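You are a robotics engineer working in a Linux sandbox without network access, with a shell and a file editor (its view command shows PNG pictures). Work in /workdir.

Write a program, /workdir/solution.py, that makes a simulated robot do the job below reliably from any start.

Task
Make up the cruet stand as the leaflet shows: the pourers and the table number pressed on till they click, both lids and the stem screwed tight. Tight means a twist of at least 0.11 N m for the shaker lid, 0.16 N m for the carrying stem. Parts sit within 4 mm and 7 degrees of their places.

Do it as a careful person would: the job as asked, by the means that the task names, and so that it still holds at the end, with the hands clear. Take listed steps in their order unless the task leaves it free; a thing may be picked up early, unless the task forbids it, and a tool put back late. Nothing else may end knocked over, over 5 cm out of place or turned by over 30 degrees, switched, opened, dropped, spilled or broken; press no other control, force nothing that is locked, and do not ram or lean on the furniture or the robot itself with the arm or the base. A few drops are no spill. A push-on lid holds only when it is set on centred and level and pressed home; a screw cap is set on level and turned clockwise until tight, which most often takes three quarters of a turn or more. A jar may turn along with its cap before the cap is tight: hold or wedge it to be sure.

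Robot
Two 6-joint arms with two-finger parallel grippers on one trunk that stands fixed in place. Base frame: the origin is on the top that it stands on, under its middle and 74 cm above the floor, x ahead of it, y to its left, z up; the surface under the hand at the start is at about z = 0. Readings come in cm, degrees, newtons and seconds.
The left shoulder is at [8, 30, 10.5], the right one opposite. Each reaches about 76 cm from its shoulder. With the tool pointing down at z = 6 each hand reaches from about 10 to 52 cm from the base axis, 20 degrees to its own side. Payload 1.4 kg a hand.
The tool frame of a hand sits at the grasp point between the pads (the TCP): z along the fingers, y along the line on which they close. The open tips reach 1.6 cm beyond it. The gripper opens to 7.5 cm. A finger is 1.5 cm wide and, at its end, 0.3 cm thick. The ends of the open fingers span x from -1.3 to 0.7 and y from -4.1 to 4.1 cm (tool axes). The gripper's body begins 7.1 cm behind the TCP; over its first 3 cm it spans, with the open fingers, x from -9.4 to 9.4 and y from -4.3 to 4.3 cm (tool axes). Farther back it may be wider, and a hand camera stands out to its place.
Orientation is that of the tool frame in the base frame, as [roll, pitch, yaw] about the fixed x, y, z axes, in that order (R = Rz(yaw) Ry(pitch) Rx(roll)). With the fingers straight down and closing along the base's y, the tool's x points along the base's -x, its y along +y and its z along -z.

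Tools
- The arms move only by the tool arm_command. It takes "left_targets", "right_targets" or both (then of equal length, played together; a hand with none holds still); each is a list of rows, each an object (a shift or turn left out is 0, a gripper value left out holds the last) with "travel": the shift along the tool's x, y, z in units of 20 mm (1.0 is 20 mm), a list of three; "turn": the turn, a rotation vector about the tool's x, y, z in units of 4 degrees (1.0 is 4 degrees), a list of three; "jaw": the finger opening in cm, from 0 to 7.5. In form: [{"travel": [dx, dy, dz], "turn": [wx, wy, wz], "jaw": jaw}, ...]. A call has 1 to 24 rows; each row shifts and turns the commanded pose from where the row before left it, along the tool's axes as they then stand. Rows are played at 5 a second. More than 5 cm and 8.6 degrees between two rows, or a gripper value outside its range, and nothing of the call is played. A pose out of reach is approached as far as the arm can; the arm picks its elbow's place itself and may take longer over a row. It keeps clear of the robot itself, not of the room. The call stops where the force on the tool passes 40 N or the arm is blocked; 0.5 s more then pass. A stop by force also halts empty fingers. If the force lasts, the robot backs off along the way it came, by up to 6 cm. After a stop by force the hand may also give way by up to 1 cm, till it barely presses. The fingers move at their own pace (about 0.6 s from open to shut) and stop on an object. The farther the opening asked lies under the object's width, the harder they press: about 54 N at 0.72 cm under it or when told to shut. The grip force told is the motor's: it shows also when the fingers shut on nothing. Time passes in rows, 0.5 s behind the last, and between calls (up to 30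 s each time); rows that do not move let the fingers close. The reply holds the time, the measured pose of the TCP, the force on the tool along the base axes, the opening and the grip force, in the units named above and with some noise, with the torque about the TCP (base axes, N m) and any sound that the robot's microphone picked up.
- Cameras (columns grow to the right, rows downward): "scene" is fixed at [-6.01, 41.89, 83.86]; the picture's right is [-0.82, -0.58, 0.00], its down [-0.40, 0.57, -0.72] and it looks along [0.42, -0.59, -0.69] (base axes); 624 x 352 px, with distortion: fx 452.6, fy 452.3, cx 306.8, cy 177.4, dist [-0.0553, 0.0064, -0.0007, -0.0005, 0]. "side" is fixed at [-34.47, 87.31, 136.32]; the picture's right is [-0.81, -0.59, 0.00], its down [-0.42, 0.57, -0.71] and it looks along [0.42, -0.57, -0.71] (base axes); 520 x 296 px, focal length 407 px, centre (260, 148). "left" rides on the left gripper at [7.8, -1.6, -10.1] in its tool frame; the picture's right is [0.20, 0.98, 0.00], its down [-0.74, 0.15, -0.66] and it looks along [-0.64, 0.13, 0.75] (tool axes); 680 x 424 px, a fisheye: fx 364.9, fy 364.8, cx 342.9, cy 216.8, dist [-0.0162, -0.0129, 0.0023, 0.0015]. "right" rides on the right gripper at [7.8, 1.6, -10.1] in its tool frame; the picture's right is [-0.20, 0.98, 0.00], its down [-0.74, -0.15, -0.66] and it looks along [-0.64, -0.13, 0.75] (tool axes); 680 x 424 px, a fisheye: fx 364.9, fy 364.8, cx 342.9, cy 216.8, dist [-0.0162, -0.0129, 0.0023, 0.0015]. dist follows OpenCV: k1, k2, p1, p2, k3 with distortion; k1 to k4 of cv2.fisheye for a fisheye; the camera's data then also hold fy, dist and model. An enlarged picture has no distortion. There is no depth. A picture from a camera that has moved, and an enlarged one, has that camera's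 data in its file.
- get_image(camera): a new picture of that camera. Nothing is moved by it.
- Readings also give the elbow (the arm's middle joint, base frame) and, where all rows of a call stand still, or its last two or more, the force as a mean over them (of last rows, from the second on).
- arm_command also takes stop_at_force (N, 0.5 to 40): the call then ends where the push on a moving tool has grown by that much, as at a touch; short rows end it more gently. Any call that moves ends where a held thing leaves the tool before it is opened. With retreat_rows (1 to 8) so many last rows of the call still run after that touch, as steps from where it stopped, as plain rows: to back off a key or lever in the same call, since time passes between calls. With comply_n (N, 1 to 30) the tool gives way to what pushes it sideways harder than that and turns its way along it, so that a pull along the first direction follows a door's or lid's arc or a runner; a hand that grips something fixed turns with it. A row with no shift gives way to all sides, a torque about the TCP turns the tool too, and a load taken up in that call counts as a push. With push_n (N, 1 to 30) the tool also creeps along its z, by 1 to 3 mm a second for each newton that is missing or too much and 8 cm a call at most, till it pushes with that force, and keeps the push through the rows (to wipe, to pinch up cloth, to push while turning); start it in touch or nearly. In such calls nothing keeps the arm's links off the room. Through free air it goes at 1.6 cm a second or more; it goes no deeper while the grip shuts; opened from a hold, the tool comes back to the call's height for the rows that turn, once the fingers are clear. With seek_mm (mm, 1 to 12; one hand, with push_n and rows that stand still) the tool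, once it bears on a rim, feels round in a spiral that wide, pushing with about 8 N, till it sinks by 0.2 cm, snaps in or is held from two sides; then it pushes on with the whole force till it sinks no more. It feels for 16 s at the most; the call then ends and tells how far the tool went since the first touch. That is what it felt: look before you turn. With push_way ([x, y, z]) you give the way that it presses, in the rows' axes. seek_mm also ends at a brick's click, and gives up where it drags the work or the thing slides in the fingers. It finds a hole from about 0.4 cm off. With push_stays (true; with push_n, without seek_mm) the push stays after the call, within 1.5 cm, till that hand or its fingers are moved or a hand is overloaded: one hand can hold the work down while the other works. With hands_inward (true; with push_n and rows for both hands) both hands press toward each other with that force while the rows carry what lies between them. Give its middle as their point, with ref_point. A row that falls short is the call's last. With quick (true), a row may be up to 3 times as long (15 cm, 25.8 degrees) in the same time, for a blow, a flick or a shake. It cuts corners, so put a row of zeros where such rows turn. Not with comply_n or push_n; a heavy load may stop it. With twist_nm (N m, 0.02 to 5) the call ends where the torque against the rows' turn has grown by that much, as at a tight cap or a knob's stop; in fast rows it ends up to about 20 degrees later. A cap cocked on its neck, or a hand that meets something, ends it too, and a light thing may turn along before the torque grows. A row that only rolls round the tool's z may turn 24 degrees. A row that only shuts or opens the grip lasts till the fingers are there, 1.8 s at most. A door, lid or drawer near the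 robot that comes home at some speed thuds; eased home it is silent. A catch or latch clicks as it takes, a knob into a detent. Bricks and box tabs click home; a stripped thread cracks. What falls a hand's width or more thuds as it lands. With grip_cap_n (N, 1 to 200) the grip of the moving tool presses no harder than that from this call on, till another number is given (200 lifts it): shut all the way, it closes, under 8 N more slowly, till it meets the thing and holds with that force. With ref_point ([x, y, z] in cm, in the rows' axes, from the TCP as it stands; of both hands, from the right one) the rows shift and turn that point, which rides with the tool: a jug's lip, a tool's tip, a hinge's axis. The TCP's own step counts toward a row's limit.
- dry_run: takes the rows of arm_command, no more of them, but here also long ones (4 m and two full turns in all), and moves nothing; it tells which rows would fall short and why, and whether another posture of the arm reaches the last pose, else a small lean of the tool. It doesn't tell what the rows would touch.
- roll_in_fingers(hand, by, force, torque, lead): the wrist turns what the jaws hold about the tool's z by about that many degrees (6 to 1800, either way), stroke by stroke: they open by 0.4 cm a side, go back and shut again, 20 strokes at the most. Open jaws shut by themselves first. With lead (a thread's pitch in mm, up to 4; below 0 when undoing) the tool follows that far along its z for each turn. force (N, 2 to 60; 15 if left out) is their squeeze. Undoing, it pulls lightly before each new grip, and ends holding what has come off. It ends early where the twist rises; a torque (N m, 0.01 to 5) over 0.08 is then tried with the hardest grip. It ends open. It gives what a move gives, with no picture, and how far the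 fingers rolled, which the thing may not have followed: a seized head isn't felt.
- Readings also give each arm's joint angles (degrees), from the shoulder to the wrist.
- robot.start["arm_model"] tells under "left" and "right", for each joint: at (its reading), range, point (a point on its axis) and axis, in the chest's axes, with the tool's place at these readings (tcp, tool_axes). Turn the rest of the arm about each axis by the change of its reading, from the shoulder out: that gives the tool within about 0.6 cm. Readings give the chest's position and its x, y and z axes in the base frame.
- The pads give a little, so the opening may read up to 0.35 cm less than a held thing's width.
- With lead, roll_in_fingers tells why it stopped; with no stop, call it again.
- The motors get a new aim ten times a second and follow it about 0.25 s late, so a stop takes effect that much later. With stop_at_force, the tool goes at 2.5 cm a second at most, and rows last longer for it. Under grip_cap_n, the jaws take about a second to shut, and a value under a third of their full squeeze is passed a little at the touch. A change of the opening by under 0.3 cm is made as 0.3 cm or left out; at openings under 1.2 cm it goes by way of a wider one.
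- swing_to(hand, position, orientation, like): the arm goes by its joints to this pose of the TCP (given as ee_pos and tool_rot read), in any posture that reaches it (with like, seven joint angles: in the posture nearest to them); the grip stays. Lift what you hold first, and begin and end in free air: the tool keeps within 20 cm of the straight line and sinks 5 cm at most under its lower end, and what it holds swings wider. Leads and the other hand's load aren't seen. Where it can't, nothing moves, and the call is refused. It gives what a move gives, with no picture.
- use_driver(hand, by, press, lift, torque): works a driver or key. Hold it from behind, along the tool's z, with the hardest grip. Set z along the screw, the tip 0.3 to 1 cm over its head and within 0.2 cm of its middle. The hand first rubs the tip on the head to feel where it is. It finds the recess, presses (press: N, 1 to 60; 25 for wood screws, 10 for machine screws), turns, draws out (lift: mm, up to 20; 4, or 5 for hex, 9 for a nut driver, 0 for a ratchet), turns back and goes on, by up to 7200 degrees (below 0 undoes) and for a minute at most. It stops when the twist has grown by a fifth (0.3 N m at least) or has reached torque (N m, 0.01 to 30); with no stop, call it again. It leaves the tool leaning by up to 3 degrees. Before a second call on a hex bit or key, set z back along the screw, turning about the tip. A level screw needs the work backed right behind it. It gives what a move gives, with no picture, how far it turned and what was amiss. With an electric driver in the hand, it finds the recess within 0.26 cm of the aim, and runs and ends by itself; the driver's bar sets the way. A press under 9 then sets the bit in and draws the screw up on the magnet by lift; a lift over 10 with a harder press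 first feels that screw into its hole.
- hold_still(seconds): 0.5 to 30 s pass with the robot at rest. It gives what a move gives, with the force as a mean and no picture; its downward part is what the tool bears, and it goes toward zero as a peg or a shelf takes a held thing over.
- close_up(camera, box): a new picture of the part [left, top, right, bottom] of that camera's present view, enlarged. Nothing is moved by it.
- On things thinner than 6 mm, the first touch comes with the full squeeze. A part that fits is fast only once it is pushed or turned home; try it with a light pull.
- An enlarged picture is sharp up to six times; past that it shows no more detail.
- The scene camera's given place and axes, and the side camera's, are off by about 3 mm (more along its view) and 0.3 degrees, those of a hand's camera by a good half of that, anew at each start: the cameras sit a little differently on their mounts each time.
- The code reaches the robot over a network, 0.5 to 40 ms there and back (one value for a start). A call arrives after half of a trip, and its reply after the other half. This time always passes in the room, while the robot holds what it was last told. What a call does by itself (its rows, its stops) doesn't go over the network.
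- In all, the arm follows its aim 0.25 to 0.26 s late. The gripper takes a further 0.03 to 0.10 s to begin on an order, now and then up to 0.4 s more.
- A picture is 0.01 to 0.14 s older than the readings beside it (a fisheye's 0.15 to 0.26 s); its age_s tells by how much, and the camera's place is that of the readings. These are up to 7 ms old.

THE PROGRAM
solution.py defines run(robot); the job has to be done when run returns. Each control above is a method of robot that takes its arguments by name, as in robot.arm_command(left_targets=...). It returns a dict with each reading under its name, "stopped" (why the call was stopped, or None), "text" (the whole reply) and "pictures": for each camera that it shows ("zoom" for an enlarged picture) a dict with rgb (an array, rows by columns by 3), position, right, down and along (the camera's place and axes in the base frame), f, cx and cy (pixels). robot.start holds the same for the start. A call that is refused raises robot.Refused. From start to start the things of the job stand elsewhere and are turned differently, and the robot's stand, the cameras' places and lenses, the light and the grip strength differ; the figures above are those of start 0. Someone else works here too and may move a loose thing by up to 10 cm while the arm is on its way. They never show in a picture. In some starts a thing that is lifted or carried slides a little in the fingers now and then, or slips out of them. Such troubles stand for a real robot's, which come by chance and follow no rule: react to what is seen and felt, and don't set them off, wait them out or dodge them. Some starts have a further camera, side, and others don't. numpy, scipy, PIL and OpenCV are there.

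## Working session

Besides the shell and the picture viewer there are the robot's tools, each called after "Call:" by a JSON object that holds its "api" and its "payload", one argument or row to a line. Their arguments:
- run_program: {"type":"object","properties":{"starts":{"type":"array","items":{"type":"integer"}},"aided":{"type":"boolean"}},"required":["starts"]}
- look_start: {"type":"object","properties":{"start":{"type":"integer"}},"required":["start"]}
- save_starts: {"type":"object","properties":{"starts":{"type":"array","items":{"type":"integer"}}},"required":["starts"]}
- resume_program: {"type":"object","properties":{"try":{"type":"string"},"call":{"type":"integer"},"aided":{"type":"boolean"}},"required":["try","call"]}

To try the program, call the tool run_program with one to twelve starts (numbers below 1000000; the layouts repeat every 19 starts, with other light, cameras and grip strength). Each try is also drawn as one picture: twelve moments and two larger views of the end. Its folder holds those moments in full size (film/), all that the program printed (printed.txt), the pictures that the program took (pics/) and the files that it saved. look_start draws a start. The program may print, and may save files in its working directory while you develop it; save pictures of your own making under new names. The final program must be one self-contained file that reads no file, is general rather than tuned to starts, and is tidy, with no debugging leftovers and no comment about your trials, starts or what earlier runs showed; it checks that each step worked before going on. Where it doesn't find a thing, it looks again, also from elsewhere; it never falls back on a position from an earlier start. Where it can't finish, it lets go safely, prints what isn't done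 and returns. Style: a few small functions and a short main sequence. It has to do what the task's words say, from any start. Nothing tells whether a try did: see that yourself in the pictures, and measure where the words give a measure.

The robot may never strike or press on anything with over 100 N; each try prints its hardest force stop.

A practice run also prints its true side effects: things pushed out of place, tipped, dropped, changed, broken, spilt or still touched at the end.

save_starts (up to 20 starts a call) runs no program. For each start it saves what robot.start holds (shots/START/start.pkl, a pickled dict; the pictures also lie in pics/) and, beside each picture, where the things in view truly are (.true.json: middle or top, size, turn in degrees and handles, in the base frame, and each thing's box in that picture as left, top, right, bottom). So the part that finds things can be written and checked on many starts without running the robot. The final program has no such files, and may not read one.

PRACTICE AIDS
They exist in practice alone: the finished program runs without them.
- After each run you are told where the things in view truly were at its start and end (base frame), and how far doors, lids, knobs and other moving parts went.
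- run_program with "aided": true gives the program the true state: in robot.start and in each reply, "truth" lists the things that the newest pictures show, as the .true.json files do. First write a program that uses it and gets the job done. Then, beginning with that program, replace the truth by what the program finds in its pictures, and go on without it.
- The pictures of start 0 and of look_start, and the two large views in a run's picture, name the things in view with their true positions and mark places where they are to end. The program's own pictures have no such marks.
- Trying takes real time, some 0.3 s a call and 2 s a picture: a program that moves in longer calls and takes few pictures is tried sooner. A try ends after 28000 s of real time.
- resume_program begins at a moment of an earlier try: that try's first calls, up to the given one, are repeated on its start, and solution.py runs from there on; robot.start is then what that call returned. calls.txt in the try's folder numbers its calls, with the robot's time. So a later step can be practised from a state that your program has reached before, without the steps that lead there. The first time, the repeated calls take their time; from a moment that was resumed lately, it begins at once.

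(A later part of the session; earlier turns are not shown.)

```bash
cd /workdir; cat src/m3_see.py src/m4_world.py
```

```text
# ---------------------------------------------------------------- pictures

class Picture:
    """A picture with its lens."""

    def __init__(self, data):
        self.rgb = data['rgb'].astype(np.float32)
        self.size = np.array(self.rgb.shape[1::-1])
        self.focal = np.array([data['f'], data.get('fy', data['f'])])
        self.centre = np.array([data['cx'], data['cy']])
        self.model, self.dist = data.get('model'), data.get('dist')
        u, _, vt = np.linalg.svd(np.array([data['right'], data['down'], data['along']]).T)
        self.given = frame(u @ vt, data['position'])

    def project(self, Q):
        """Pixels of points in the camera's frame."""
        if self.model == 'fisheye':
            r = length(Q[..., :2]) + 1e-9
            angle = np.minimum(np.arctan2(r, Q[..., 2]), 1.4)
            xy = Q[..., :2] * (angle * np.polyval(np.r_[self.dist[::-1], 1], angle ** 2) / r)[..., None]
        else:
            xy = np.clip(Q[..., :2] / np.maximum(Q[..., 2:], 1e-3), -1.5, 1.5)
            if self.model:
                k1, k2, p1, p2, k3 = self.dist
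                r2 = np.sum(xy * xy, -1, keepdims=True)
                xy = xy * (np.polyval([k3, k2, k1, 1], r2) + 2 * xy @ [[p2], [p1]]) + r2 * [p2, p1]
        return xy * self.focal + self.centre

    def inside(self, uv, border=0):
        return ((uv > border) & (uv < self.size - 1 - border)).all(-1)

    def pixel(self, uv):
        """Index of the nearest pixels."""
        uv = np.clip(uv + .5, 0, self.size - 1).astype(int)
        return uv[..., 1], uv[..., 0]

    def render(self, placed, balls=np.zeros((0, 4))):
        """Distance and colour per pixel of (mesh, pose) pairs and of balls, all in the camera's frame."""
        outlines, far, colours = [], [], []
        for mesh, T in placed:
            front = np.sum((inv(T)[:3, 3] - mesh.quads[:, 0]) * mesh.normals, 1) > 0
            Q = apply(T, mesh.quads[front])
            uv = self.project(Q)
            shown = (Q[..., 2].min(1) > 1) & (uv.max(1) > 0).all(1) & (uv.min(1) < self.size).all(1)
            outlines += list(uv[shown])
            far += list(length(Q[shown].mean(1)))
            colours += list(mesh.quad_colours[front][shown])
        balls = balls[balls[:, 2] > balls[:, 3]]
        across = unit(np.cross(balls[:, :3], Y))
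        rim = balls[:, None, :3] + 1.1 * balls[:, None, 3:] * np.stack(
            [np.cos(a) * across + np.sin(a) * np.cross(unit(balls[:, :3]), across) for a in np.arange(10) * np.pi / 5], 1)
        outlines += list(self.project(rim))
        far += list(length(balls[:, :3]) - balls[:, 3])
        face = np.full(self.rgb.shape[:2], -1, np.int32)
        for k in np.argsort(far)[::-1].tolist():
            cv2.fillConvexPoly(face, np.rint(outlines[k] * 16).astype(np.int32), k, 8, 4)
        return np.append(far, 1e3)[face], np.array(colours + [0] * len(balls) + [-1])[face]

    def outline(self, mesh, T, rendered=None):
        """The visible outline of a mesh: its points, their pixels, outward normals, colours and weights."""
        E = mesh.edges
        middle = (E[:, 0] + E[:, 1]) / 2
        sight = inv(T)[:3, 3] - middle
        keep = (np.sum(sight * E[:, 2], 1) * np.sum(sight * E[:, 3], 1) < 0) & (mesh.edge_colours > 0)
        E, points, colours = E[keep], middle[keep], mesh.edge_colours[keep]
        Q = apply(T, points)
        uv, far = self.project(Q), length(Q)
        along = self.project(apply(T, E[:, 1])) - self.project(apply(T, E[:, 0]))
        normals = unit(along[:, ::-1] * [1, -1])
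        outward = self.project(apply(T, points + .01 * (E[:, 2] + E[:, 3]))) - uv
        normals *= np.sign(np.sum(normals * outward, 1))[:, None]
        keep = Q[:, 2] > 2
        if rendered:
            depth, colour = rendered
            outer, inner = self.pixel(uv + 2.5 * normals), self.pixel(uv - 1.5 * normals)
            keep &= (self.inside(uv, 6) & (depth[outer] > far - .45) & (depth[inner] > far - 2)
                     & (colour[inner] == colours) & ((colour[outer] != colours) | (depth[outer] > far + 3)))
        return points[keep], uv[keep], normals[keep], colours[keep], np.minimum(length(along)[keep] / 4, 1.5)

    def motion(self, T, points):
        """Pixels that points of a body move per degree and per cm of the body's own turn and shift."""
        steps = np.concatenate([np.radians(np.cross(np.eye(3)[:, None], points)), np.eye(3)[:, None] + 0 * points])
        return np.moveaxis(self.project(apply(T, points + steps / 1e3)) - self.project(apply(T, points)), 0, -1) * 1e3

    def edges(self, uv, normals, colours, reach):
        """Offsets along the normals, and strengths, of the four likeliest edges of the right colour at each point."""
        offsets = np.arange(-reach - 2, reach + 2.01, .5)
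        profile = 0
        for aside in (-1.5, 0, 1.5):
            at = ((uv + aside * normals[:, ::-1] * [1, -1])[:, None] + offsets[:, None] * normals[:, None])
            profile += cv2.remap(self.rgb, at.astype(np.float32), None, cv2.INTER_CUBIC, None, cv2.BORDER_REPLICATE) / 3
        root = np.sqrt(np.maximum(profile, 0) + 12)
        steep = length(profile[:, 2:-6] - profile[:, 6:-2]) / (2 * root[:, 4:-4].mean(2))
        step, polarity = 2 * np.log(root[:, :-8] / root[:, 8:]), POLARITY[colours][:, None]
        agrees = np.sum(step * polarity, 2) / (length(step) * length(polarity) + .02)
        gate = np.where(polarity.any(2), np.clip(4 * agrees, 0, 1), 1)[:, 1:-1]
        a, b, c = steep[:, :-2], steep[:, 1:-1], steep[:, 2:]
        where = offsets[5:-5] + .5 * np.clip(.5 * (a - c) / np.minimum(a - 2 * b + c, -1e-6), -.5, .5)
        strength = np.where((b > a) & (b >= c), gate * b * b / (b * b + 1.44), 0)
        best = np.argsort(-strength, 1)[:, :4]
        return np.take_along_axis(where, best, 1), np.take_along_axis(strength, best, 1)

    def contrast(self, uv, normals, colours, gap):
        """From -0.3 to 1: how well the colour steps across the outline at each point."""
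        if not hasattr(self, 'tints'):
            weights = np.where(POLARITY.any(1)[:, None], POLARITY, .33)
            self.tints = np.log(cv2.GaussianBlur(self.rgb, (0, 0), 1.2) + 12) @ weights.T
        step = self.tints[self.pixel(uv - gap * normals) + (colours,)] - self.tints[self.pixel(uv + gap * normals) + (colours,)]
        return np.maximum(np.tanh(4 * np.where(POLARITY[colours].any(-1), step, np.abs(step))), -.3) * self.inside(uv)


def search(picture, uv, normals, colours, weights, motion):
    """Try out the main ways in which an outline may be off. Gives the best offset, and what stays free after it."""
    rng = np.random.default_rng(0)
    some = rng.choice(len(uv), min(len(uv), 300), False, weights / weights.sum())
    uv, normals, colours, motion = uv[some], normals[some], colours[some], motion[some]
    _, spread, ways = np.linalg.svd(np.concatenate(motion) / np.sqrt(len(uv)), full_matrices=False)
    count = min(np.sum(spread > 1), 8) if spread[0] > 2.5 else 0
    spread, ways = spread[:count], ways[:count]
    best = np.zeros((1, count))
    if count:
        tries = rng.normal(size=(int(np.clip(300 * spread[0], 1000, 5000)), count)) * 1.4
        for gap in np.geomspace(np.clip(spread[0] / 2, 3.5, 14), 2, 5 + 3 * (spread[0] > 8)):
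            moved = uv + np.moveaxis(motion @ ways.T @ tries.T, 2, 0)
            score = picture.contrast(moved, normals, colours, gap).mean(1) - .003 * np.sum(tries ** 2, 1)
            best = tries[np.argsort(-score)[:30]]
            tries = np.r_[best, np.repeat(best, 20, 0) + rng.normal(size=(600, count)) * np.minimum((.6 * gap - .5) / spread, .5)]
    return best[0] @ ways, np.eye(motion.shape[2]) - ways.T * np.maximum(1 - 1.5 / spread, 0) @ ways


def fit(picture, placed, others, balls, root):
    """Fit (mesh, pose) pairs to a picture. Each has seven unknowns, turn, shift and swelling, which are root @ u
    with u of unit variance. Gives u, what the picture tells of it, and each mesh's share of found outline."""
    roots = root.reshape(len(placed), 7, -1)
    u, trust = np.zeros(len(root)), np.ones(len(placed))
    for reach in 0, 8, 5, 4:
        now = [(mesh, nudge(T, (r @ u)[:6])) for (mesh, T), r in zip(placed, roots)]
        rendered = picture.render(now + others, balls)
        lines = [picture.outline(mesh, T, rendered) for mesh, T in now]
        motion = np.concatenate([picture.motion(T, line[0]) @ r[:6] for (_, T), line, r in zip(now, lines, roots)])
        _, uv, normals, colours, weights = map(np.concatenate, zip(*lines))
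        owner = np.repeat(np.arange(len(lines)), [len(line[0]) for line in lines])
        seen = np.bincount(owner, weights, len(placed))
        if len(uv) < 10:
            return 0 * u, np.zeros_like(root), 0 * seen, 0 * seen
        if reach == 0:
            free = np.eye(len(u))
            for group in [owner >= 0] + [owner == k for k in np.argsort(-seen) if seen[k] > 8]:
                step, rest = search(picture, (uv + motion @ u)[group], normals[group], colours[group], weights[group],
                                    motion[group] @ free)
                u, free = u + free @ step, free @ rest
            continue
        offsets, strengths = picture.edges(uv, normals, colours, reach)
        rows = np.einsum('ij,ijk->ik', normals, motion) + roots[owner, 6]
        offsets += (rows @ u - roots[owner, 6] @ u)[:, None]
        for blur in np.geomspace(reach / 2.5, max(reach / 6, .7), 6):
            likely = strengths * np.exp(-.5 * ((offsets - (rows @ u)[:, None]) / blur) ** 2)
            share = likely / (likely.sum(1, keepdims=True) + .1) * (weights * trust[owner])[:, None] / (2 * blur) ** 2
            told = rows.T * share.sum(1) @ rows
            u = np.linalg.solve(told + np.eye(len(u)), rows.T @ np.sum(share * offsets, 1))
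        found = np.bincount(owner, weights * likely.max(1), len(placed)) / (seen + 1e-6)
        trust = np.clip(found * 10 - 1.2, 0, 1) * np.clip(seen / 10 - .5, 0, 1) if reach < 8 else trust
    return u, told, found, seen


# ---------------------------------------------------------------- what is known of the room

class Belief:
    """A Kalman filter over the errors of all bodies."""

    def __init__(self):
        self.cov, self.bodies = np.zeros((0, 0)), []

    def add(self, body, spread):
        slot = slice(len(self.cov), len(self.cov) + len(spread))
        self.cov = np.pad(self.cov, (0, len(spread)))
        self.cov[slot, slot] = np.diag(np.square(spread))
        self.bodies.append(body)
        return slot

    def whiten(self, rows, noise):
        """The root of a measurement's covariance, and the gain from the whitened measurement to the errors."""
        root = np.linalg.cholesky(rows @ self.cov @ rows.T + np.diag(np.square(noise)))
        return root, np.linalg.solve(root, rows @ self.cov).T

    def update(self, gain, u, share):
        self.cov -= gain @ share @ gain.T
        step = gain @ u
        for body in self.bodies:
            body.correct(step[body.slot])

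    def transform(self, slot, rows):
        self.cov[slot] = rows @ self.cov
        self.cov[:, slot] = self.cov @ rows.T


def spread(turn, at):
    return np.r_[np.ones(3) * turn, np.ones(3) * at]


class Body:
    """Something rigid whose pose on its parent is estimated. It is snug if it sits there without play."""

    def __init__(self, parent, local, doubt, shape=None, name=''):
        self.parent, self.local, self.shape, self.name = parent, local, shape, name
        self.misses, self.snug = 0, False
        self.belief = parent.belief if parent else Belief()
        self.slot = self.belief.add(self, doubt)

    @property
    def T(self):
        return self.parent.T @ self.local if self.parent else self.local

    def chain(self):
        """This body and all that carry it."""
        return [self] + (self.parent.chain() if self.parent else [])

    def correct(self, step):
        self.local = nudge(self.local, step)

    def motion(self):
        """How the errors turn and shift this body in the room."""
        rows = self.parent.motion() if self.parent else np.zeros((6, len(self.belief.cov)))
        rows[:, self.slot] += adjoint(self.T)
        return rows

    def error(self, other):
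        """How the errors turn and shift this body, in its own axes, against another."""
        return adjoint(inv(self.T)) @ (self.motion() - other.motion())

    def doubt(self, other):
        rows = self.error(other)
        return rows @ self.belief.cov @ rows.T

    def loosen(self, turn, at):
        """Allow for an unknown turn and shift of that size, given in the room's axes."""
        axes = np.kron(np.eye(2), self.T[:3, :3])
        self.belief.cov[self.slot, self.slot] += axes.T * spread(turn, at) ** 2 @ axes

    def attach(self, parent):
        self.belief.transform(self.slot, self.error(parent))
        self.parent, self.local, self.snug = parent, inv(parent.T) @ self.T, False

    def put(self, parent, local, turn, at):
        """Forget what was known of this body and start again from a pose."""
        self.belief.transform(self.slot, np.zeros((6, len(self.belief.cov))))
        self.parent, self.local, self.misses, self.snug = parent, local, 0, False
        self.loosen(turn, at)

    def constrain(self, other, misfit, noise):
        """Take in that misfit(pose on the other body) is about zero."""
        T = inv(other.T) @ self.T
        slope = np.array([misfit(nudge(T, step)) - misfit(T) for step in np.eye(6) / 1e3]).T * 1e3
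        root, gain = self.belief.whiten(slope @ self.error(other), noise)
        self.belief.update(gain, np.linalg.solve(root, -misfit(T)), np.eye(len(root)))

    def distance(self, points):
        """From points to this body's solids; under zero within them."""
        P, nearest = apply(inv(self.T), points), np.full(len(points), 99.0)
        corners = self.shape.mesh.quads[::7, 0]
        near = ((P > corners.min(0) - 9) & (P < corners.max(0) + 9)).all(1)
        P = P[near]
        for s in self.shape.solids:
            x, y = np.abs(P[:, 0] - s.x) - s.half_x, np.abs(P[:, 1] - s.y) - s.half_y
            flat = outside(x, y) - s.radius
            flat = np.abs(flat) - s.wall if s.wall else flat
            nearest[near] = np.minimum(nearest[near], outside(flat, np.maximum(s.low - P[:, 2], P[:, 2] - s.high)))
        return nearest


def outside(a, b):
    return np.hypot(np.maximum(a, 0), np.maximum(b, 0)) + np.minimum(np.maximum(a, b), 0)


def read_pose(reply, hand):
    return frame(Rotation.from_euler('xyz', reply[hand + '_tool_rot'], degrees=True).as_matrix(), reply[hand + '_ee_pos'])


class Arm(Body):
    """An arm whose joints differ from their readings by an offset, a slope, their play and a slow drift."""
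    PLAY = np.array([.22, .22, .22, .22, .22, .42])
    STIFFNESS = np.radians([80, 80, 80, 10, 10, 10])
    DRIFT = .4

    def __init__(self, robot, table, name):
        super().__init__(table, None, np.repeat([2, .6, .08, self.DRIFT], 6), name=name)
        self.robot, self.errors = robot, np.r_[np.zeros(12), self.PLAY, np.zeros(6)]
        self.base = np.r_[robot.start['arm_model'][name]['point'][0][:2], robot.start['chest position'][2]]
        self.fingers = {side: Body(self, np.eye(4), spread(.1, .02), shape) for side, shape in FINGERS.items()}
        self.read, self.lag = inverse(self.base, read_pose(robot.start, name)), np.zeros(6)
        self.held, self.shut, self.heard, self.side = None, False, '', np.sign(self.base[1])
        self.home = self.lookout(25 * self.side)
        self.sense(robot.start)
        self.aim = self.given
        self.mount = inv(self.given) @ Picture(robot.start['pictures'][name]).given
        self.camera = Body(self, self.mount, spread(.17, (.13, .13, .22)), name=name)

    def lookout(self, towards):
        """A high pose from which the hand's camera sees the table in that direction."""
        return forward(self.base, np.array([np.clip(towards, -70, 70), -10, 3, 84, 0, 0]))[-1]

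    def terms(self, read, lag):
        return np.hstack([np.eye(6), np.diag((read - [0, 30, -10, 55, 0, 0]) / 40), np.diag(lag), np.eye(6)])

    @property
    def q(self):
        return self.read + self.terms(self.read, self.lag) @ self.errors

    @property
    def T(self):
        return forward(self.base, self.q)[-1]

    def correct(self, step):
        self.errors += step

    def motion(self):
        joints = np.array([adjoint(T)[:, :3] @ axis for T, axis in zip(forward(self.base, self.q), AXES)]).T
        rows = np.zeros((6, len(self.belief.cov)))
        rows[:, self.slot] = joints @ self.terms(self.read, self.lag)
        return rows

    def drift(self, travel):
        keep, slot = np.exp(-travel / 50), slice(self.slot.stop - 6, self.slot.stop)
        self.errors[-6:] *= keep
        self.belief.transform(slot, np.eye(len(self.belief.cov))[slot] * keep)
        self.belief.cov[slot, slot] += np.eye(6) * self.DRIFT ** 2 * (1 - keep ** 2)

    def sense(self, reply, corners=()):
        """Take in the readings after a move that went by these joint readings."""
        self.reply, self.given, self.jaw = reply, read_pose(reply, self.name), reply[self.name + '_grip_width']
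        travel = 0
        for read in [*corners, inverse(self.base, self.given)]:
            self.lag = np.clip(self.lag - (read - self.read) / self.PLAY, -1, 1)
            travel, self.read = travel + length(read - self.read), read
        self.drift(travel)
        for side, finger in self.fingers.items():
            finger.local = shift(y=side * self.jaw / 2)

    def reading_for(self, q, lag):
        return q - self.terms(q - self.errors[:6], lag) @ self.errors

    def play(self, poses, corners=(), touching=False, **options):
        """Command poses, given as they would be read, and tell why the move ended early, if it did.
        In free air the aim is then taken to be where the tool is."""
        poses = spaced(np.concatenate([[self.aim], poses]))
        steps = change(np.concatenate([[self.aim], poses[:-1]]), poses)
        rows = [dict(travel=list(step[3:] / 2), turn=list(step[:3] / 4)) for step in steps]
        for first in range(0, len(rows), 24):
            reply = self.robot.arm_command(**{self.name + '_targets': rows[first:first + 24]}, **options)
            self.heard += reply.get('heard') or ''
            short = re.search(r'out of reach.*?(\d+)', reply['text'])
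            if stopped := reply['stopped'] or short and 'out of reach':
                poses, corners = poses[:first + int(short[1])] if short else poses, ()
                break
        self.sense(reply, corners)
        self.aim = poses[-1] if touching and not reply['stopped'] else self.given
        if self.held and self.jaw < self.held.shape.grip.width - 1:
            part, self.held = self.held, None
            part.put(self.parent, shift(*part.T[:2, 3]), 0, 0)
            raise Missing(part)
        return stopped

    def follow(self, corners, pace=2.5):
        """Move by the joints through true joint angles."""
        ways = np.diff([self.q, *corners], axis=0)
        reads = [self.reading_for(q, -np.clip(way / self.PLAY, -1, 1)) for q, way in zip(corners, ways)]
        poses = []
        for a, b in zip([self.read] + reads, reads):
            fine = forward(self.base, np.linspace(a, b, 9))[-1]
            steps = change(fine[:-1], fine[1:])
            count = int(12 * max(length(steps[:, 3:]).max() / pace, length(steps[:, :3]).max() / 7.5)) + 2
            eased = (1 - np.cos(np.linspace(0, np.pi, count + 1)[1:, None])) / 2
            poses += list(forward(self.base, a + eased * (b - a))[-1])
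        if stopped := self.play(np.array(poses + poses[-1:]), reads[:-1]):
            raise Trouble(f'the {self.name} arm was stopped: {stopped}')

    def pressing(self, q, at, way=-Z):
        """How far the joints' aims must be set off, per newton, for the tool to bear on a point."""
        levers = [np.cross(T[..., :3, :3] @ axis, at - T[..., :3, 3]) @ way for T, axis in zip(forward(self.base, q), AXES)]
        return np.stack(levers, -1) / 100 / self.STIFFNESS

    def line(self, goal, pace=.6, turn=5, pivot=None, press=None, way=-Z, **options):
        """Move the tool, or a pivot that rides with it, straight to a true pose. With press, it is in touch with
        something and comes to bear straight down with that many newtons."""
        offset = inv(self.T) @ (self.T if pivot is None else pivot)
        step = change(self.T @ offset, goal @ offset)
        count = int(max(length(step[3:]) / pace, length(step[:3]) / turn, 0 if press is None else 3)) + 1
        shares = np.r_[np.arange(1, count + 1) / count, 1][:, None]
        q = inverse(self.base, nudge(self.T @ offset, shares * step) @ inv(offset))
        reads = np.array([self.reading_for(a, np.clip(self.lag - (a - self.q) / self.PLAY, -1, 1)) for a in q])
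        if press is not None:
            ramp, at = np.minimum(shares * count / 4, 1), (forward(self.base, q)[-1] @ offset)[:, :3, 3]
            reads += (1 - ramp) * (inverse(self.base, self.aim) - self.read) + ramp * press * self.pressing(q, at, way)
        return self.play(forward(self.base, reads)[-1], touching=press is not None, **options)

    def settle(self, goal, way):
        """Come to a pose with every joint turning as it will when the tool goes on in that way, so that no play is left."""
        q = inverse(self.base, goal)
        back = inverse(self.base, shift(*-way) @ goal) - q
        self.follow([q + np.where(back < -.15, np.minimum(back, -.9), np.maximum(back, .9)), q], pace=.8)

    def grip(self, jaw):
        self.shut = jaw == 0
        self.sense(self.robot.arm_command(**{self.name + '_targets': [dict(jaw=float(min(jaw, 7.5))), {}, {}]}))

    def bulk(self):
        return self.balls(self.q, self.jaw)

    def balls(self, q, jaw, fingers=True):
        """Balls (x, y, z, radius) that fill the hand, what it holds, and the links, at these joint angles."""
        hand = [(FINGER_BALLS + [0, jaw / 2, 0, 0]) * [1, side, 1, 1] for side in (-1, 1) if fingers]
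        hand += [[[*self.mount[:3, 3] - 1.3 * self.mount[:3, 2], 2]], HAND_BALLS]
        if self.held and fingers:
            skin = self.held.shape.mesh.quads[:, 0]
            hand.append(np.pad(apply(self.held.local, skin[::len(skin) // 90 | 1]), ((0, 0), (0, 1))))
        frames = forward(self.base, q)
        groups = [(frames[-1], np.concatenate(hand))] + [(frames[i], balls) for i, balls in LINK_BALLS.items()]
        placed = [balls[:, :3] @ np.swapaxes(T[..., :3, :3], -1, -2) + T[..., None, :3, 3] for T, balls in groups]
        centres, radii = np.concatenate(placed, -2), np.concatenate([balls[:, 3:] for _, balls in groups])
        return np.concatenate([centres, np.broadcast_to(radii, centres.shape[:-1] + (1,))], -1)


class Room:
    """The robot, its cameras and the things on the table."""

    def __init__(self, robot):
        self.robot, self.things = robot, []
        self.table = Body(None, np.eye(4), np.zeros(6))
        self.arms = [Arm(robot, self.table, name) for name in ('left', 'right')]
        self.lenses = {name: Picture(data) for name, data in robot.start['pictures'].items()}
        self.scene = Body(self.table, self.lenses['scene'].given, spread(.3, (.3, .3, .5)), name='scene')
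        self.cameras = [arm.camera for arm in self.arms] + [self.scene]

    def other(self, arm):
        return self.arms[arm is self.arms[0]]

    def view(self, camera, picture):
        """The estimated pose from which a picture was taken."""
        if camera is self.scene:
            return camera.T @ inv(self.lenses[camera.name].given) @ picture.given
        return camera.T @ inv(camera.parent.given @ camera.parent.mount) @ picture.given

    def snap(self, camera, at=None, half=8):
        """A new picture; enlarged, if a point is given, to about half cm round it. None if that is not in view."""
        if at is None:
            return Picture(self.robot.get_image(camera=camera.name)['pictures'][camera.name])
        lens, Q = self.lenses[camera.name], apply(inv(camera.T), at)
        uv, reach = lens.project(Q), max(half * lens.focal[0] / length(Q), 24)
        if Q[2] < 0 or not lens.inside(uv, 10):
            return None
        box = np.clip([uv - reach, uv + reach], 0, lens.size).astype(int).ravel().tolist()
        return Picture(self.robot.close_up(camera=camera.name, box=box)['pictures']['zoom'])

    def stage(self, camera, picture):
        """The bodies in a picture with their meshes and poses, and what else hides them, in the camera's frame."""
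        back, bodies = inv(self.view(camera, picture)), []
        for body in self.things + [finger for arm in self.arms for finger in arm.fingers.values()]:
            Q = apply(back @ body.T, body.shape.mesh.quads[::11, 0])
            if np.any((Q[:, 2] > 1) & picture.inside(picture.project(Q), -20)):
                bodies.append(body)
        balls = np.concatenate([arm.balls(arm.q, 0, False) for arm in self.arms if arm is not camera.parent])
        return (bodies, [(body.shape.mesh, back @ body.T) for body in bodies],
                [(PALM, back @ arm.T) for arm in self.arms], np.c_[apply(back, balls[:, :3]), balls[:, 3]])

    def look(self, camera, at=None, half=8, picture=None):
        """Correct the belief by a picture. Gives, for each body that should be well in view, how much of it was found."""
        picture = picture or self.snap(camera, at, half)
        bodies, placed, others, balls = self.stage(camera, picture) if picture else [[]] * 4
        if not bodies:
            return {}
        rows = np.concatenate([np.pad(body.error(camera), ((0, 1), (0, 0))) for body in bodies])
        noise = np.concatenate([np.r_[spread(.15, .02 + .0004 * length(T[:3, 3])),
                                      .4 + .015 * picture.focal[0] / length(T[:3, 3])] for _, T in placed])
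        root, gain = camera.belief.whiten(rows, noise)
        u, told, found, seen = fit(picture, placed, others, balls, root)
        camera.belief.update(gain, u, np.eye(len(u)) - inv(np.eye(len(u)) + told))
        DBG.looked(self, camera, picture, bodies, found, seen, u)  # dbg
        for body, share, amount in zip(bodies, found, seen):
            if amount > 20 or share > .4:
                body.misses = (body.misses + 1) * (share < .15)
        return {body: share for body, share, amount in zip(bodies, found, seen) if amount > 10}
```

```bash
cd /workdir; cat src/m5_plan.py src/m6_find.py
```

```text
# ---------------------------------------------------------------- planning

def gaps(arm, q, jaw, things, theirs=None, graded=False):
    """The room left, at each row of joint angles, to the table, each thing, another arm's balls and the arm itself.
    Graded, it is counted in units of the error to be expected, which grows away from the fingertips."""
    balls = arm.balls(q, jaw)
    points, radii = balls[..., :3].reshape(-1, 3), balls[..., 3].ravel()
    tip = forward(arm.base, q[0])[-1] @ shift(z=1.6)
    scale = np.minimum(.2 + .06 * length(balls[0, :, :3] - tip[:3, 3]), 1.4) if graded else 1
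    found = [np.where(radii < 4.4, points[:, 2], 99)]
    found += [thing.distance(points) for thing in things if thing is not arm.held]
    if theirs is not None:
        theirs, apart = np.r_[theirs[::2], theirs[theirs[:, 3] > 1.9]], np.full(len(points), 99.0)
        near = cdist(points, theirs[::5, :3]).min(1) < 20
        apart[near] = (cdist(points[near], theirs[:, :3]) - theirs[:, 3]).min(1)
        found.append(.7 * apart + .3 * radii)
    found = ((np.array(found) - radii).reshape(len(found), len(q), -1) / scale).min(2).T
    lens, links = balls[:, 2 * len(FINGER_BALLS), None], balls[:, -sum(map(len, LINK_BALLS.values())):-len(LINK_BALLS[3])]
    return np.c_[found, (length(links[..., :3] - lens[..., :3]) - links[..., 3] - lens[..., 3]).min(1)]


def effort(arm, poses, jaw, things, theirs=None):
    """The cost of each run of tool poses (the last axis of runs but two): infinite if it collides or is out of reach."""
    q = inverse(arm.base, poses)
    spare = joint_room(q).min(-1)
    cost, able = np.full(spare.shape, np.inf), (spare > 4) & (np.abs(np.diff(q, axis=-2)).max((-1, -2), initial=0) < 60)
    if able.any():
        free = gaps(arm, q[able].reshape(-1, 6), jaw, things, theirs, True).reshape(able.sum(), q.shape[-2], -1).min(1)
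        tight = 3 * np.exp(-free.clip(-1)) + 25 * (.4 - free).clip(0)
        cost[able] = np.where(free.min(1) > -.4, tight.sum(1) + 2 * np.exp(-spare[able] / 8), np.inf)
    return cost


def route(room, arm, goal):
    """Corners of a free joint path to a pose, found in a random road map. What is held upright stays so."""
    rng = np.random.default_rng(0)
    nodes = ends = np.array([arm.q, inverse(arm.base, goal)])
    clearance = partial(gaps, arm, jaw=arm.jaw, things=room.things, theirs=room.other(arm).bulk())
    at_ends, tools = clearance(ends), forward(arm.base, ends)[-1]
    upright = arm.held and (tilt(tools @ arm.held.local) < 15).all()

    def allowed(q):
        T = forward(arm.base, q)[-1]
        gone = cdist(T[:, :3, 3], tools[:, :3, 3]) + cdist(q, ends) / 8
        need = np.minimum(at_ends - .25 + .12 * gone[..., None], margin).min(1)
        fine = (clearance(q) > need).all(1) & (joint_room(q) > min(3, joint_room(ends).min() - .1))
        return fine & (tilt(T @ arm.held.local) < slant) if upright else fine

    if at_ends[1, -2] < 1:
        return None
    for scatter, margin, slant in (.6, 2.5, 16), (1, 2.5, 16), (1.5, 2, 20), (1, 1.4, 28), (2.2, 1.4, 28):
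        blend = ends[0] + np.clip(rng.uniform(-.5, 1.5, (150, 1)), 0, 1) * (ends[1] - ends[0])
        T = forward(arm.base, blend)[-1]
        T[:, :3, :3] = spin(Z, rng.normal(0, 15 * scatter, 150))[:, :3, :3] @ T[:, :3, :3]
        T[:, :3, 3] += scatter * rng.normal([-2, 0, 8], [4, 4, 4], (150, 3))
        fresh = np.r_[inverse(arm.base, T), blend + scatter * rng.normal([0, -8, 0, -5, 0, 0], 10, (150, 6))]
        nodes = np.r_[nodes, rng.permutation(fresh[allowed(fresh)])[:50]]
        if path := shortest(nodes, lambda a, b: allowed(np.linspace(a, b, int(length(b - a) / 2.5) + 3)).all()):
            return nodes[path]


def shortest(nodes, passable):
    """The way from the first node to the second. Its legs are tested only as they come into question."""
    weighed = nodes * [1, 1, 1, .7, .5, .4]
    cost, tested = cdist(weighed, weighed) + 6, set()
    for _ in range(2 * len(nodes) + 150):
        before, path = dijkstra(cost, indices=1, return_predecessors=True)[1], [0]
        if before[0] < 0:
            return None
        while path[-1] != 1:
            path.append(before[path[-1]])
        for a, b in sorted(set(zip(path, path[1:])) - tested, key=min):
            if not passable(nodes[a], nodes[b]):
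                cost[a, b] = cost[b, a] = np.inf
                break
            tested.add((a, b))
        else:
            return path[1:]


def travel(room, arm, goal, short=0, may_ask=True):
    """Go to a pose, or stop so many cm short of it. The other arm is drawn back if it is in the way."""
    if length(change(arm.T, goal)) < .3:
        return
    corners = route(room, arm, goal)
    if corners is None and may_ask and not room.other(arm).shut:
        travel(room, room.other(arm), room.other(arm).home, may_ask=False)
        corners = route(room, arm, goal)
    if corners is None:
        raise Trouble(f'no free way for the {arm.name} arm')
    if short:
        legs = np.linspace([arm.q, *corners[:-1]], corners, 30, axis=1)
        far = np.argwhere(length(forward(arm.base, legs)[-1][..., :3, 3] - goal[:3, 3]) > short)
        corners = [*corners[:far[-1, 0]], legs[tuple(far[-1])]] if len(far) else []
    if len(corners):
        arm.follow(corners, pace=2 if arm.held else 3.5)


def grasps(part, leans, T=np.eye(4)):
    """Tool poses in a part's frame, by lean and yaw. If it lies at pose T, one yaw closes the fingers level."""
    height, depth, _, yaws = part.shape.grip
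    yaws = yaws + heading(T[2]) * (len(yaws) > 2)
    return shift(z=height) @ leaning(yaws, np.reshape(leans, (-1, 1))) @ shift(-.15, 0, -depth)


def opening(part):
    return part.shape.grip.width + 1.7


def way_in(tool):
    """The direction in which a hand comes to a grasp."""
    return unit(tool[..., :3, 2] - .5 * Z)


def coming(tool, steps=(0, 1.5, 3, 5)):
    """The tool's poses on its way to a grasp."""
    return frame(np.eye(3), -way_in(tool)[..., None, :] * np.reshape(steps, (-1, 1))) @ tool[..., None, :, :]


def rising(tool, steps=(0, 2, 4.5)):
    return shift(z=np.array(steps)) @ tool[..., None, :, :]


def viewpoint(room, arm, target, busy):
    """A pose from which an arm's camera sees a point well, across the other arm's line of sight and out of the way
    of the poses at which that arm is busy."""
    yaw, lean, far = np.array(list(itertools.product(range(-150, 151, 15), (5, 20, 35), (26, 34, 42)))).T
    tools = leaning(yaw, lean)
    eyes = tools @ arm.mount
    tools[:, :3, 3] = target - far[:, None] * (eyes[:, :3, :3] @ unit(np.array([0, -.22, 1]))) - eyes[:, :3, 3]
    tools = np.r_[[arm.T], tools]
    cost = effort(arm, tools[:, None], 7.5, room.things, room.other(arm).bulk())
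    tools, cost = tools[cost < np.inf], cost[cost < np.inf]
    if not len(tools):
        return arm.T
    q, eyes, other = inverse(arm.base, tools), tools @ arm.mount, room.other(arm)
    sight = unit(target - eyes[:, :3, 3])
    lines = (target - sight[:, None] * np.linspace(3.5, 22, 14)[:, None]).reshape(-1, 3)
    clear = np.min([thing.distance(lines) for thing in room.things], 0).reshape(len(q), -1).min(1)
    aside = length(np.einsum('ijk,ij->ik', eyes[:, :3, :3], sight) - unit(np.array([0, -.22, 1])))
    cost += length(target - eyes[:, :3, 3]) / 25 + 60 * aside ** 4 + 3 * np.exp(-clear) + .6 * (length(q - arm.q) > 1)
    cost += 4 * np.exp(-gaps(arm, q, 7.5, room.things).min(1) / 2.5)
    mine, theirs = arm.balls(q, 7.5)[:, ::3], other.balls(inverse(other.base, np.array([*busy, other.T])), other.jaw)
    some, hand = theirs[:, ::3].reshape(-1, 4), theirs[0]
    apart = (cdist(mine[..., :3].reshape(-1, 3), some[:, :3]) - some[:, 3]).min(1).reshape(len(q), -1)
    clear = (cdist(lines, hand[:, :3]) - hand[:, 3]).min(1).reshape(len(q), -1).min(1)
    along = sight @ unit(target - (busy[0] @ other.mount)[:3, 3])
    cost += 20 * np.exp(-(apart - mine[..., 3]).min(1) / 3) + 2 * np.exp(-clear.clip(0)) + 3 * along ** 2
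    return tools[cost.argmin()]


Seat = namedtuple('Seat', 'on local depth press twist thread', defaults=(0, 0, 0, 0))
Holds = namedtuple('Holds', 'cost tools q sweeps')
Plan = namedtuple('Plan', 'cost arm lean pick place sweep seat')
LEANS = np.arange(-150, 151, 5)


def seat_pose(seat, height=0.0):
    return shift(z=height) @ seat.on.T @ seat.local


def score(candidate):
    return candidate[0]


def working(arm, tools, seat, jaw, things, theirs):
    """For tool poses by lean and yaw, the cost of pressing or screwing from each, and the stroke to screw with."""
    cost = effort(arm, tools[..., None, :, :], jaw, things, theirs)
    q = inverse(arm.base, tools[cost < np.inf])
    if len(q):
        offset = seat.press * arm.pressing(q, seat_pose(seat)[:3, 3])
        able = (joint_room(q + offset) > 2) & (gaps(arm, q + offset, jaw, [])[:, -1] > 1.5)
        cost[cost < np.inf] += np.where(able, (length(offset) / 14) ** 2, np.inf)
    counts = np.arange(11 if seat.twist else 1)[:, None, None]
    runs = np.cumsum([np.roll(cost, n, 1) for n in counts.flat], 0) / (counts + 1) + bool(seat.twist) * 20 / (counts + .01)
    return runs.min(0), 15 * runs.argmin(0)


def holds(room, things, part, seat, wanted=True, theirs=None):
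    """By arm, lean and yaw, the ways of taking or leaving a part at a seat among these things."""
    T, ghost, jaw, found = seat_pose(seat), copy(part), opening(part), []
    ghost.parent, ghost.local = None, T
    tools, others = T @ grasps(part, LEANS, T), [thing for thing in things if thing.name != part.name]
    for arm, leans in zip(room.arms, np.broadcast_to(wanted, (2, len(LEANS)))):
        fair = leans[:, None] & (np.abs(tools[..., 2, 1]) < .55) & (tools[..., 2, 2] < .4)
        cost, (work, sweeps) = np.full(fair.shape, np.inf), (0, 0 * fair)
        cost[fair] = effort(arm, coming(tools[fair]), jaw, others + [ghost], theirs) + effort(arm, rising(tools[fair]), jaw, others)
        if seat.press:
            work, sweeps = working(arm, tools, seat, jaw, others, theirs)
        found.append([cost + work, tools, inverse(arm.base, tools), sweeps])
    return Holds(*map(np.array, zip(*found)))


def carry(room, first, second, seat):
    """The best plan that joins the holds at two seats."""
    a, k, i, j = np.nonzero((first.cost[..., None] + second.cost[..., None, :]) < np.inf)
    swing = (first.q[a, k, i] - second.q[a, k, j]) / [150, 150, 150, 150, 90, 110]
    cost = first.cost[a, k, i] + second.cost[a, k, j] + np.sum(swing ** 2 + swing ** 4, 1) + np.abs(np.abs(LEANS[k]) - 20) / 60
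    if not len(cost):
        return Plan(np.inf, *[None] * 6)
    a, k, i, j = [index[cost.argmin()] for index in (a, k, i, j)]
    return Plan(cost.min(), room.arms[a], LEANS[k], first.tools[a, k, i], second.tools[a, k, j], second.sweeps[a, k, j], seat)


def rests(room, part):
    """Seats on the bare table between the arms. What comes in a socket is too slim to stand there."""
    places = np.array(list(itertools.product(range(20, 45, 4), range(-30, 31, 4), [.2])))
    places = places[np.min([thing.distance(places) for thing in room.things if thing is not part], 0) > 3.9]
    for place, lean in itertools.product(places[::len(places) // 14 + 1], list(part.shape.tilts)[bool(part.shape.socket):]):
        for yaw in range(0, 360 if lean % 180 else 180 if part.shape.turns else 1, 30):
            yield Seat(room.table, shift(*place[:2]) @ spin(Z, yaw) @ resting(part.shape, lean)[0])


def plan_move(room, part, seat, later=()):
    """How to take a part to its seat, or first to a rest where it can be gripped anew.
    If the part's turn has not come yet, later are the things as they will stand by then."""
    here = Seat(room.table, part.T)
    now, then, end = [holds(room, things or room.things, part, place) for things, place in (((), here), (later, here), (later, seat))]
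    best = carry(room, then, end, seat)
    if best.cost > (12 if tilt(part.T) > 45 else 45):
        choices = [(seat._replace(press=0, twist=0), then, later or room.things)]
        for rest, start, things in choices + [(rest, now, [*room.things, *later]) for rest in rests(room, part)]:
            there = holds(room, things, part, rest, np.minimum(start.cost, end.cost).min(2) < np.inf)
            plan = carry(room, start, there, rest)
            best = min(best, plan._replace(cost=plan.cost + carry(room, there, end, seat).cost), key=score)
    if best.cost == np.inf:
        raise Trouble(f'no way to take the {part.name}')
    return best


# ---------------------------------------------------------------- finding things

AREA = np.array([[12, -68], [70, 48]])
View = namedtuple('View', 'picture back hands balls')


def keep(room, camera, picture):
    """A picture with where it was taken from and where the robot was in it."""
    room.look(camera, picture=picture)
    bodies, placed, others, balls = room.stage(camera, picture)
    fingers = [pair for body, pair in zip(bodies, placed) if body not in room.things]
    return View(picture, inv(room.view(camera, picture)), fingers + others, balls)


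def overview(room, centre, asides=(0, -28, 28)):
    """Enlarged views from the fixed camera, along the table."""
    pictures = [room.snap(room.scene, centre + aside * Y, 24) for aside in asides]
    return [keep(room, room.scene, picture) for picture in pictures if picture]


def tour(room, centre, asides):
    """Views from both hands, turned outwards from a point by these angles. A hand that holds something stays put."""
    views = []
    for arm in room.arms:
        for aside in asides[:1] if arm.held else asides:
            if not arm.held:
                travel(room, arm, arm.lookout(heading(centre - arm.base) + aside * arm.side))
            views.append(keep(room, arm.camera, room.snap(arm.camera)))
    return views


def resting(shape, lean):
    """A thing at rest with that tilt, on the floor and centred over the origin, and its radius there."""
    corners = apply(spin(Y, lean), shape.mesh.quads[:, 0])
    size = np.ptp(corners, axis=0) * [.5, .5, 0]
    return shift(*-corners.min(0) - size) @ spin(Y, lean), length(size)


def floor(room, places):
    """The places, raised on to whatever level floor is there."""
    places = np.c_[places[:, :2], np.zeros(len(places))]
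    for height in .4, .9:
        for thing in room.things:
            if not thing.shape.grip:
                places[thing.distance(places * [1, 1, 0] + (height - .1) * Z) < 0, 2] = height
    return places


def match(scenes, mesh, poses, gap, exact):
    """By view, how well a mesh shows at each of some poses that are much alike, and how much that counts.
    What is hidden does not count, and what is explained by other things counts against it."""
    found, count = np.zeros((2, len(scenes), len(poses))), 70 if exact else 24
    for k, ((picture, back, *_), (depth, colour)) in enumerate(scenes):
        placed = back @ poses
        T = placed[len(poses) // 2]
        if not np.any((placed[:, 2, 3] > 5) & picture.inside(picture.project(placed[:, :3, 3]), -40)):
            continue
        points, _, normals, colours, weights = picture.outline(mesh, T, exact and picture.render([(mesh, T)]))
        if weights.sum() < 4:
            continue
        some = np.searchsorted(np.cumsum(weights), (np.arange(count) + .5) / count * weights.sum())
        Q = points[some] @ np.swapaxes(placed[:, :3, :3], 1, 2) + placed[:, None, :3, 3]
        uv, normals, colours = picture.project(Q), normals[some], colours[some]
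        pixels = max(gap * picture.focal[0] / length(T[:3, 3]), 1.5)
        inner, outer = picture.pixel(uv - pixels * normals), picture.pixel(uv + pixels * normals)
        shown = picture.inside(uv, 3) & (np.minimum(depth[inner], depth[outer]) > length(Q) - 1.5)
        fresh = (colour[inner] != colours) & ((colour[inner] == colour[outer]) | BACKDROPS[colour[inner]] & BACKDROPS[colour[outer]])
        votes = picture.contrast(uv, normals, colours, pixels)
        votes -= .5 * np.abs(picture.contrast(uv, normals[:, ::-1] * [1, -1], colours, pixels))
        found[:, k] = np.mean(shown * fresh * votes, 1), min(weights.sum() / 40, 2) ** .5 * shown.mean(1)
    return found


def scan(room, scenes, shape, lean, centre, half, step, turn, exact):
    """By yaw, the best score and pose on a square grid of a thing that rests with that tilt.
    An exact scan lets the views disagree a little on the place."""
    rest, radius = resting(shape, lean)
    side, turns = np.arange(-half, half + step / 2, step), 360 if 45 < lean < 135 else shape.turns
    places = floor(room, centre + np.array(list(itertools.product(side, side)))) * [1, 1, bool(shape.grip)]
    free = cdist(places, [arm.base for arm in room.arms]).min(1) < 62 + radius / 2
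    for thing, height in itertools.product(room.things, {.6 + rest[2, 3], middle(shape, rest)[2] + .6}):
        free &= thing.name == 'socket' or thing.distance(places + height * Z) > .3
    mesh, likely, found = shape.mesh, shape.tilts[lean], [(-1, shift(*centre))]
    if shape.socket and not lean:
        mesh, likely = merge(mesh, shape.socket.mesh), np.where(places[:, 2] == .4, 1, .7)
    for yaw in np.arange(0, turns or 1, max(np.degrees(1.5 * step / radius), turn)) - turns / 2 if free.any() else ():
        poses, maps = frame(np.eye(3), places) @ spin(Z, yaw) @ rest, np.zeros((2, len(scenes), len(places)))
        maps[..., free] = match(scenes, mesh, poses[free], .75 * step, exact)
        scores = maps.prod(0)
        if exact:
            scores = .1 * scores + .9 * maximum_filter(scores.reshape(-1, len(side), len(side)), (1, 5, 5)).reshape(scores.shape)
        scores = np.where(free, likely * scores.sum(0) / (maps[1].sum(0) + .5), -1)
        found.append((scores.max(), poses[scores.argmax()]))
    return max(found, key=score)


def middle(shape, T):
    corners = shape.mesh.quads[:, 0]
    return apply(T, (corners.min(0) + corners.max(0)) / 2)


def spot(room, views, shape, area):
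    """How well, and at which pose, a thing shows best in the views."""
    scenes = [(view, view.picture.render([(thing.shape.mesh, view.back @ thing.T) for thing in room.things] + view.hands,
                                         view.balls)) for view in views]
    (half, turn), guesses = (5, 60) if shape.grip else (8, 0), []
    tiles = list(itertools.product(*map(np.arange, area[0] + half, area[1] + half / 2, [2 * half] * 2)))
    for lean in shape.tilts:
        step, search = .45 + resting(shape, lean)[1] / 20, partial(scan, room, scenes, shape, lean)
        rough = sorted([search(centre, half, step, turn, False) for centre in tiles], key=score)
        finer = sorted([search(middle(shape, T)[:2], 1.5, step, 0, False) for _, T in rough[-6:]], key=score)
        guesses += [search(middle(shape, T)[:2], 1.75, .4 * step, turn / 4, True) for quality, T in finer[-3:]
                    if quality > .6 * finer[-1][0]]
    DBG.best = sorted(guesses, key=score)[::-1]  # dbg
    return max(guesses, key=score, default=rough[0])


def locate(room, thing, views, area, enough=.26):
    """Put a thing where it shows best, if it shows well enough anywhere."""
    DBG.save(room, thing, views, area)  # dbg
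    quality, T = spot(room, views, thing.shape, area)
    DBG.located(thing, quality, T)  # dbg
    if quality > enough:
        thing.put(room.table, T, *((7, .5) if lying(T) else ((.7, .7, 2 * bool(thing.shape.turns)), (.5, .5, .1))))
        room.things.append(thing)
        if thing.shape.socket and not lying(T):
            room.things.append(Body(thing, np.eye(4), np.zeros(6), thing.shape.socket, 'socket'))
    return quality > enough


def around(centre, reach):
    return np.clip(centre[:2] + [[-reach], [reach]], *AREA)


def work_area(room):
    """The part of the table round both trays, or all of it while these are not known."""
    corners = [apply(thing.T, thing.shape.mesh.quads[:, 0])[:, :2] for thing in room.things if thing.shape is TRAY]
    return np.clip([np.min(corners, (0, 1)) - 10, np.max(corners, (0, 1)) + 10], *AREA) if len(corners) == 2 else AREA


def survey(room):
    """Find all things; gives them by name."""
    things = {name: Body(room.table, np.eye(4), np.zeros(6), shape, name) for name, shape in KINDS.items()}
    stand, centre = things['stand'], np.r_[AREA.mean(0), 0]
    views = overview(room, centre)
    for arm in room.arms:
        travel(room, arm, arm.lookout(arm.q[0]))
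    for asides in (90,), (10,), (50,):
        if locate(room, stand, views, AREA):
            break
        views = tour(room, centre, asides)[:0] + overview(room, centre)
    else:
        raise Trouble('the stand was not found')
    views = []
    for asides in (0, 42), (-8, 22, 60):
        views += tour(room, stand.T[:3, 3], asides) + overview(room, stand.T[:3, 3])
        for thing in things.values():
            if thing not in room.things:
                behind = around(stand.T[:3, 3] + 25 * X, 12)
                locate(room, thing, views, behind if thing.shape is LEAFLET else work_area(room))
        if lacking := [name for name, thing in things.items() if thing.shape.grip and thing not in room.things]:
            continue
        return things
    raise Trouble('not found: ' + ', '.join(lacking))


def find_again(room, thing):
    """Look for a thing anew: from where the hands are, then from elsewhere and farther afield."""
    last, before = middle(thing.shape, thing.T), list(room.things)
    riders = [other for other in before if thing in other.chain()]
    for other in riders:
        other.misses = 0
    if thing.snug:
        tour(room, last, [10])
        if max(room.look(camera, last).get(thing, 0) for camera in room.cameras) > .3:
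            return
    room.things = [other for other in before if other not in riders]
    try:
        views = [keep(room, arm.camera, room.snap(arm.camera)) for arm in room.arms]
        for asides, reach, enough in ((), 12, .42), ((0, 25), 16, .32), ((-15, 45), None, .28):
            views += tour(room, last, asides) + overview(room, last, [0] if reach else [-28, 28])
            if locate(room, thing, views, around(last, reach) if reach else work_area(room), enough):
                before = room.things + [other for other in riders if other is not thing and other.name != 'socket']
                break
    finally:
        room.things = before
```

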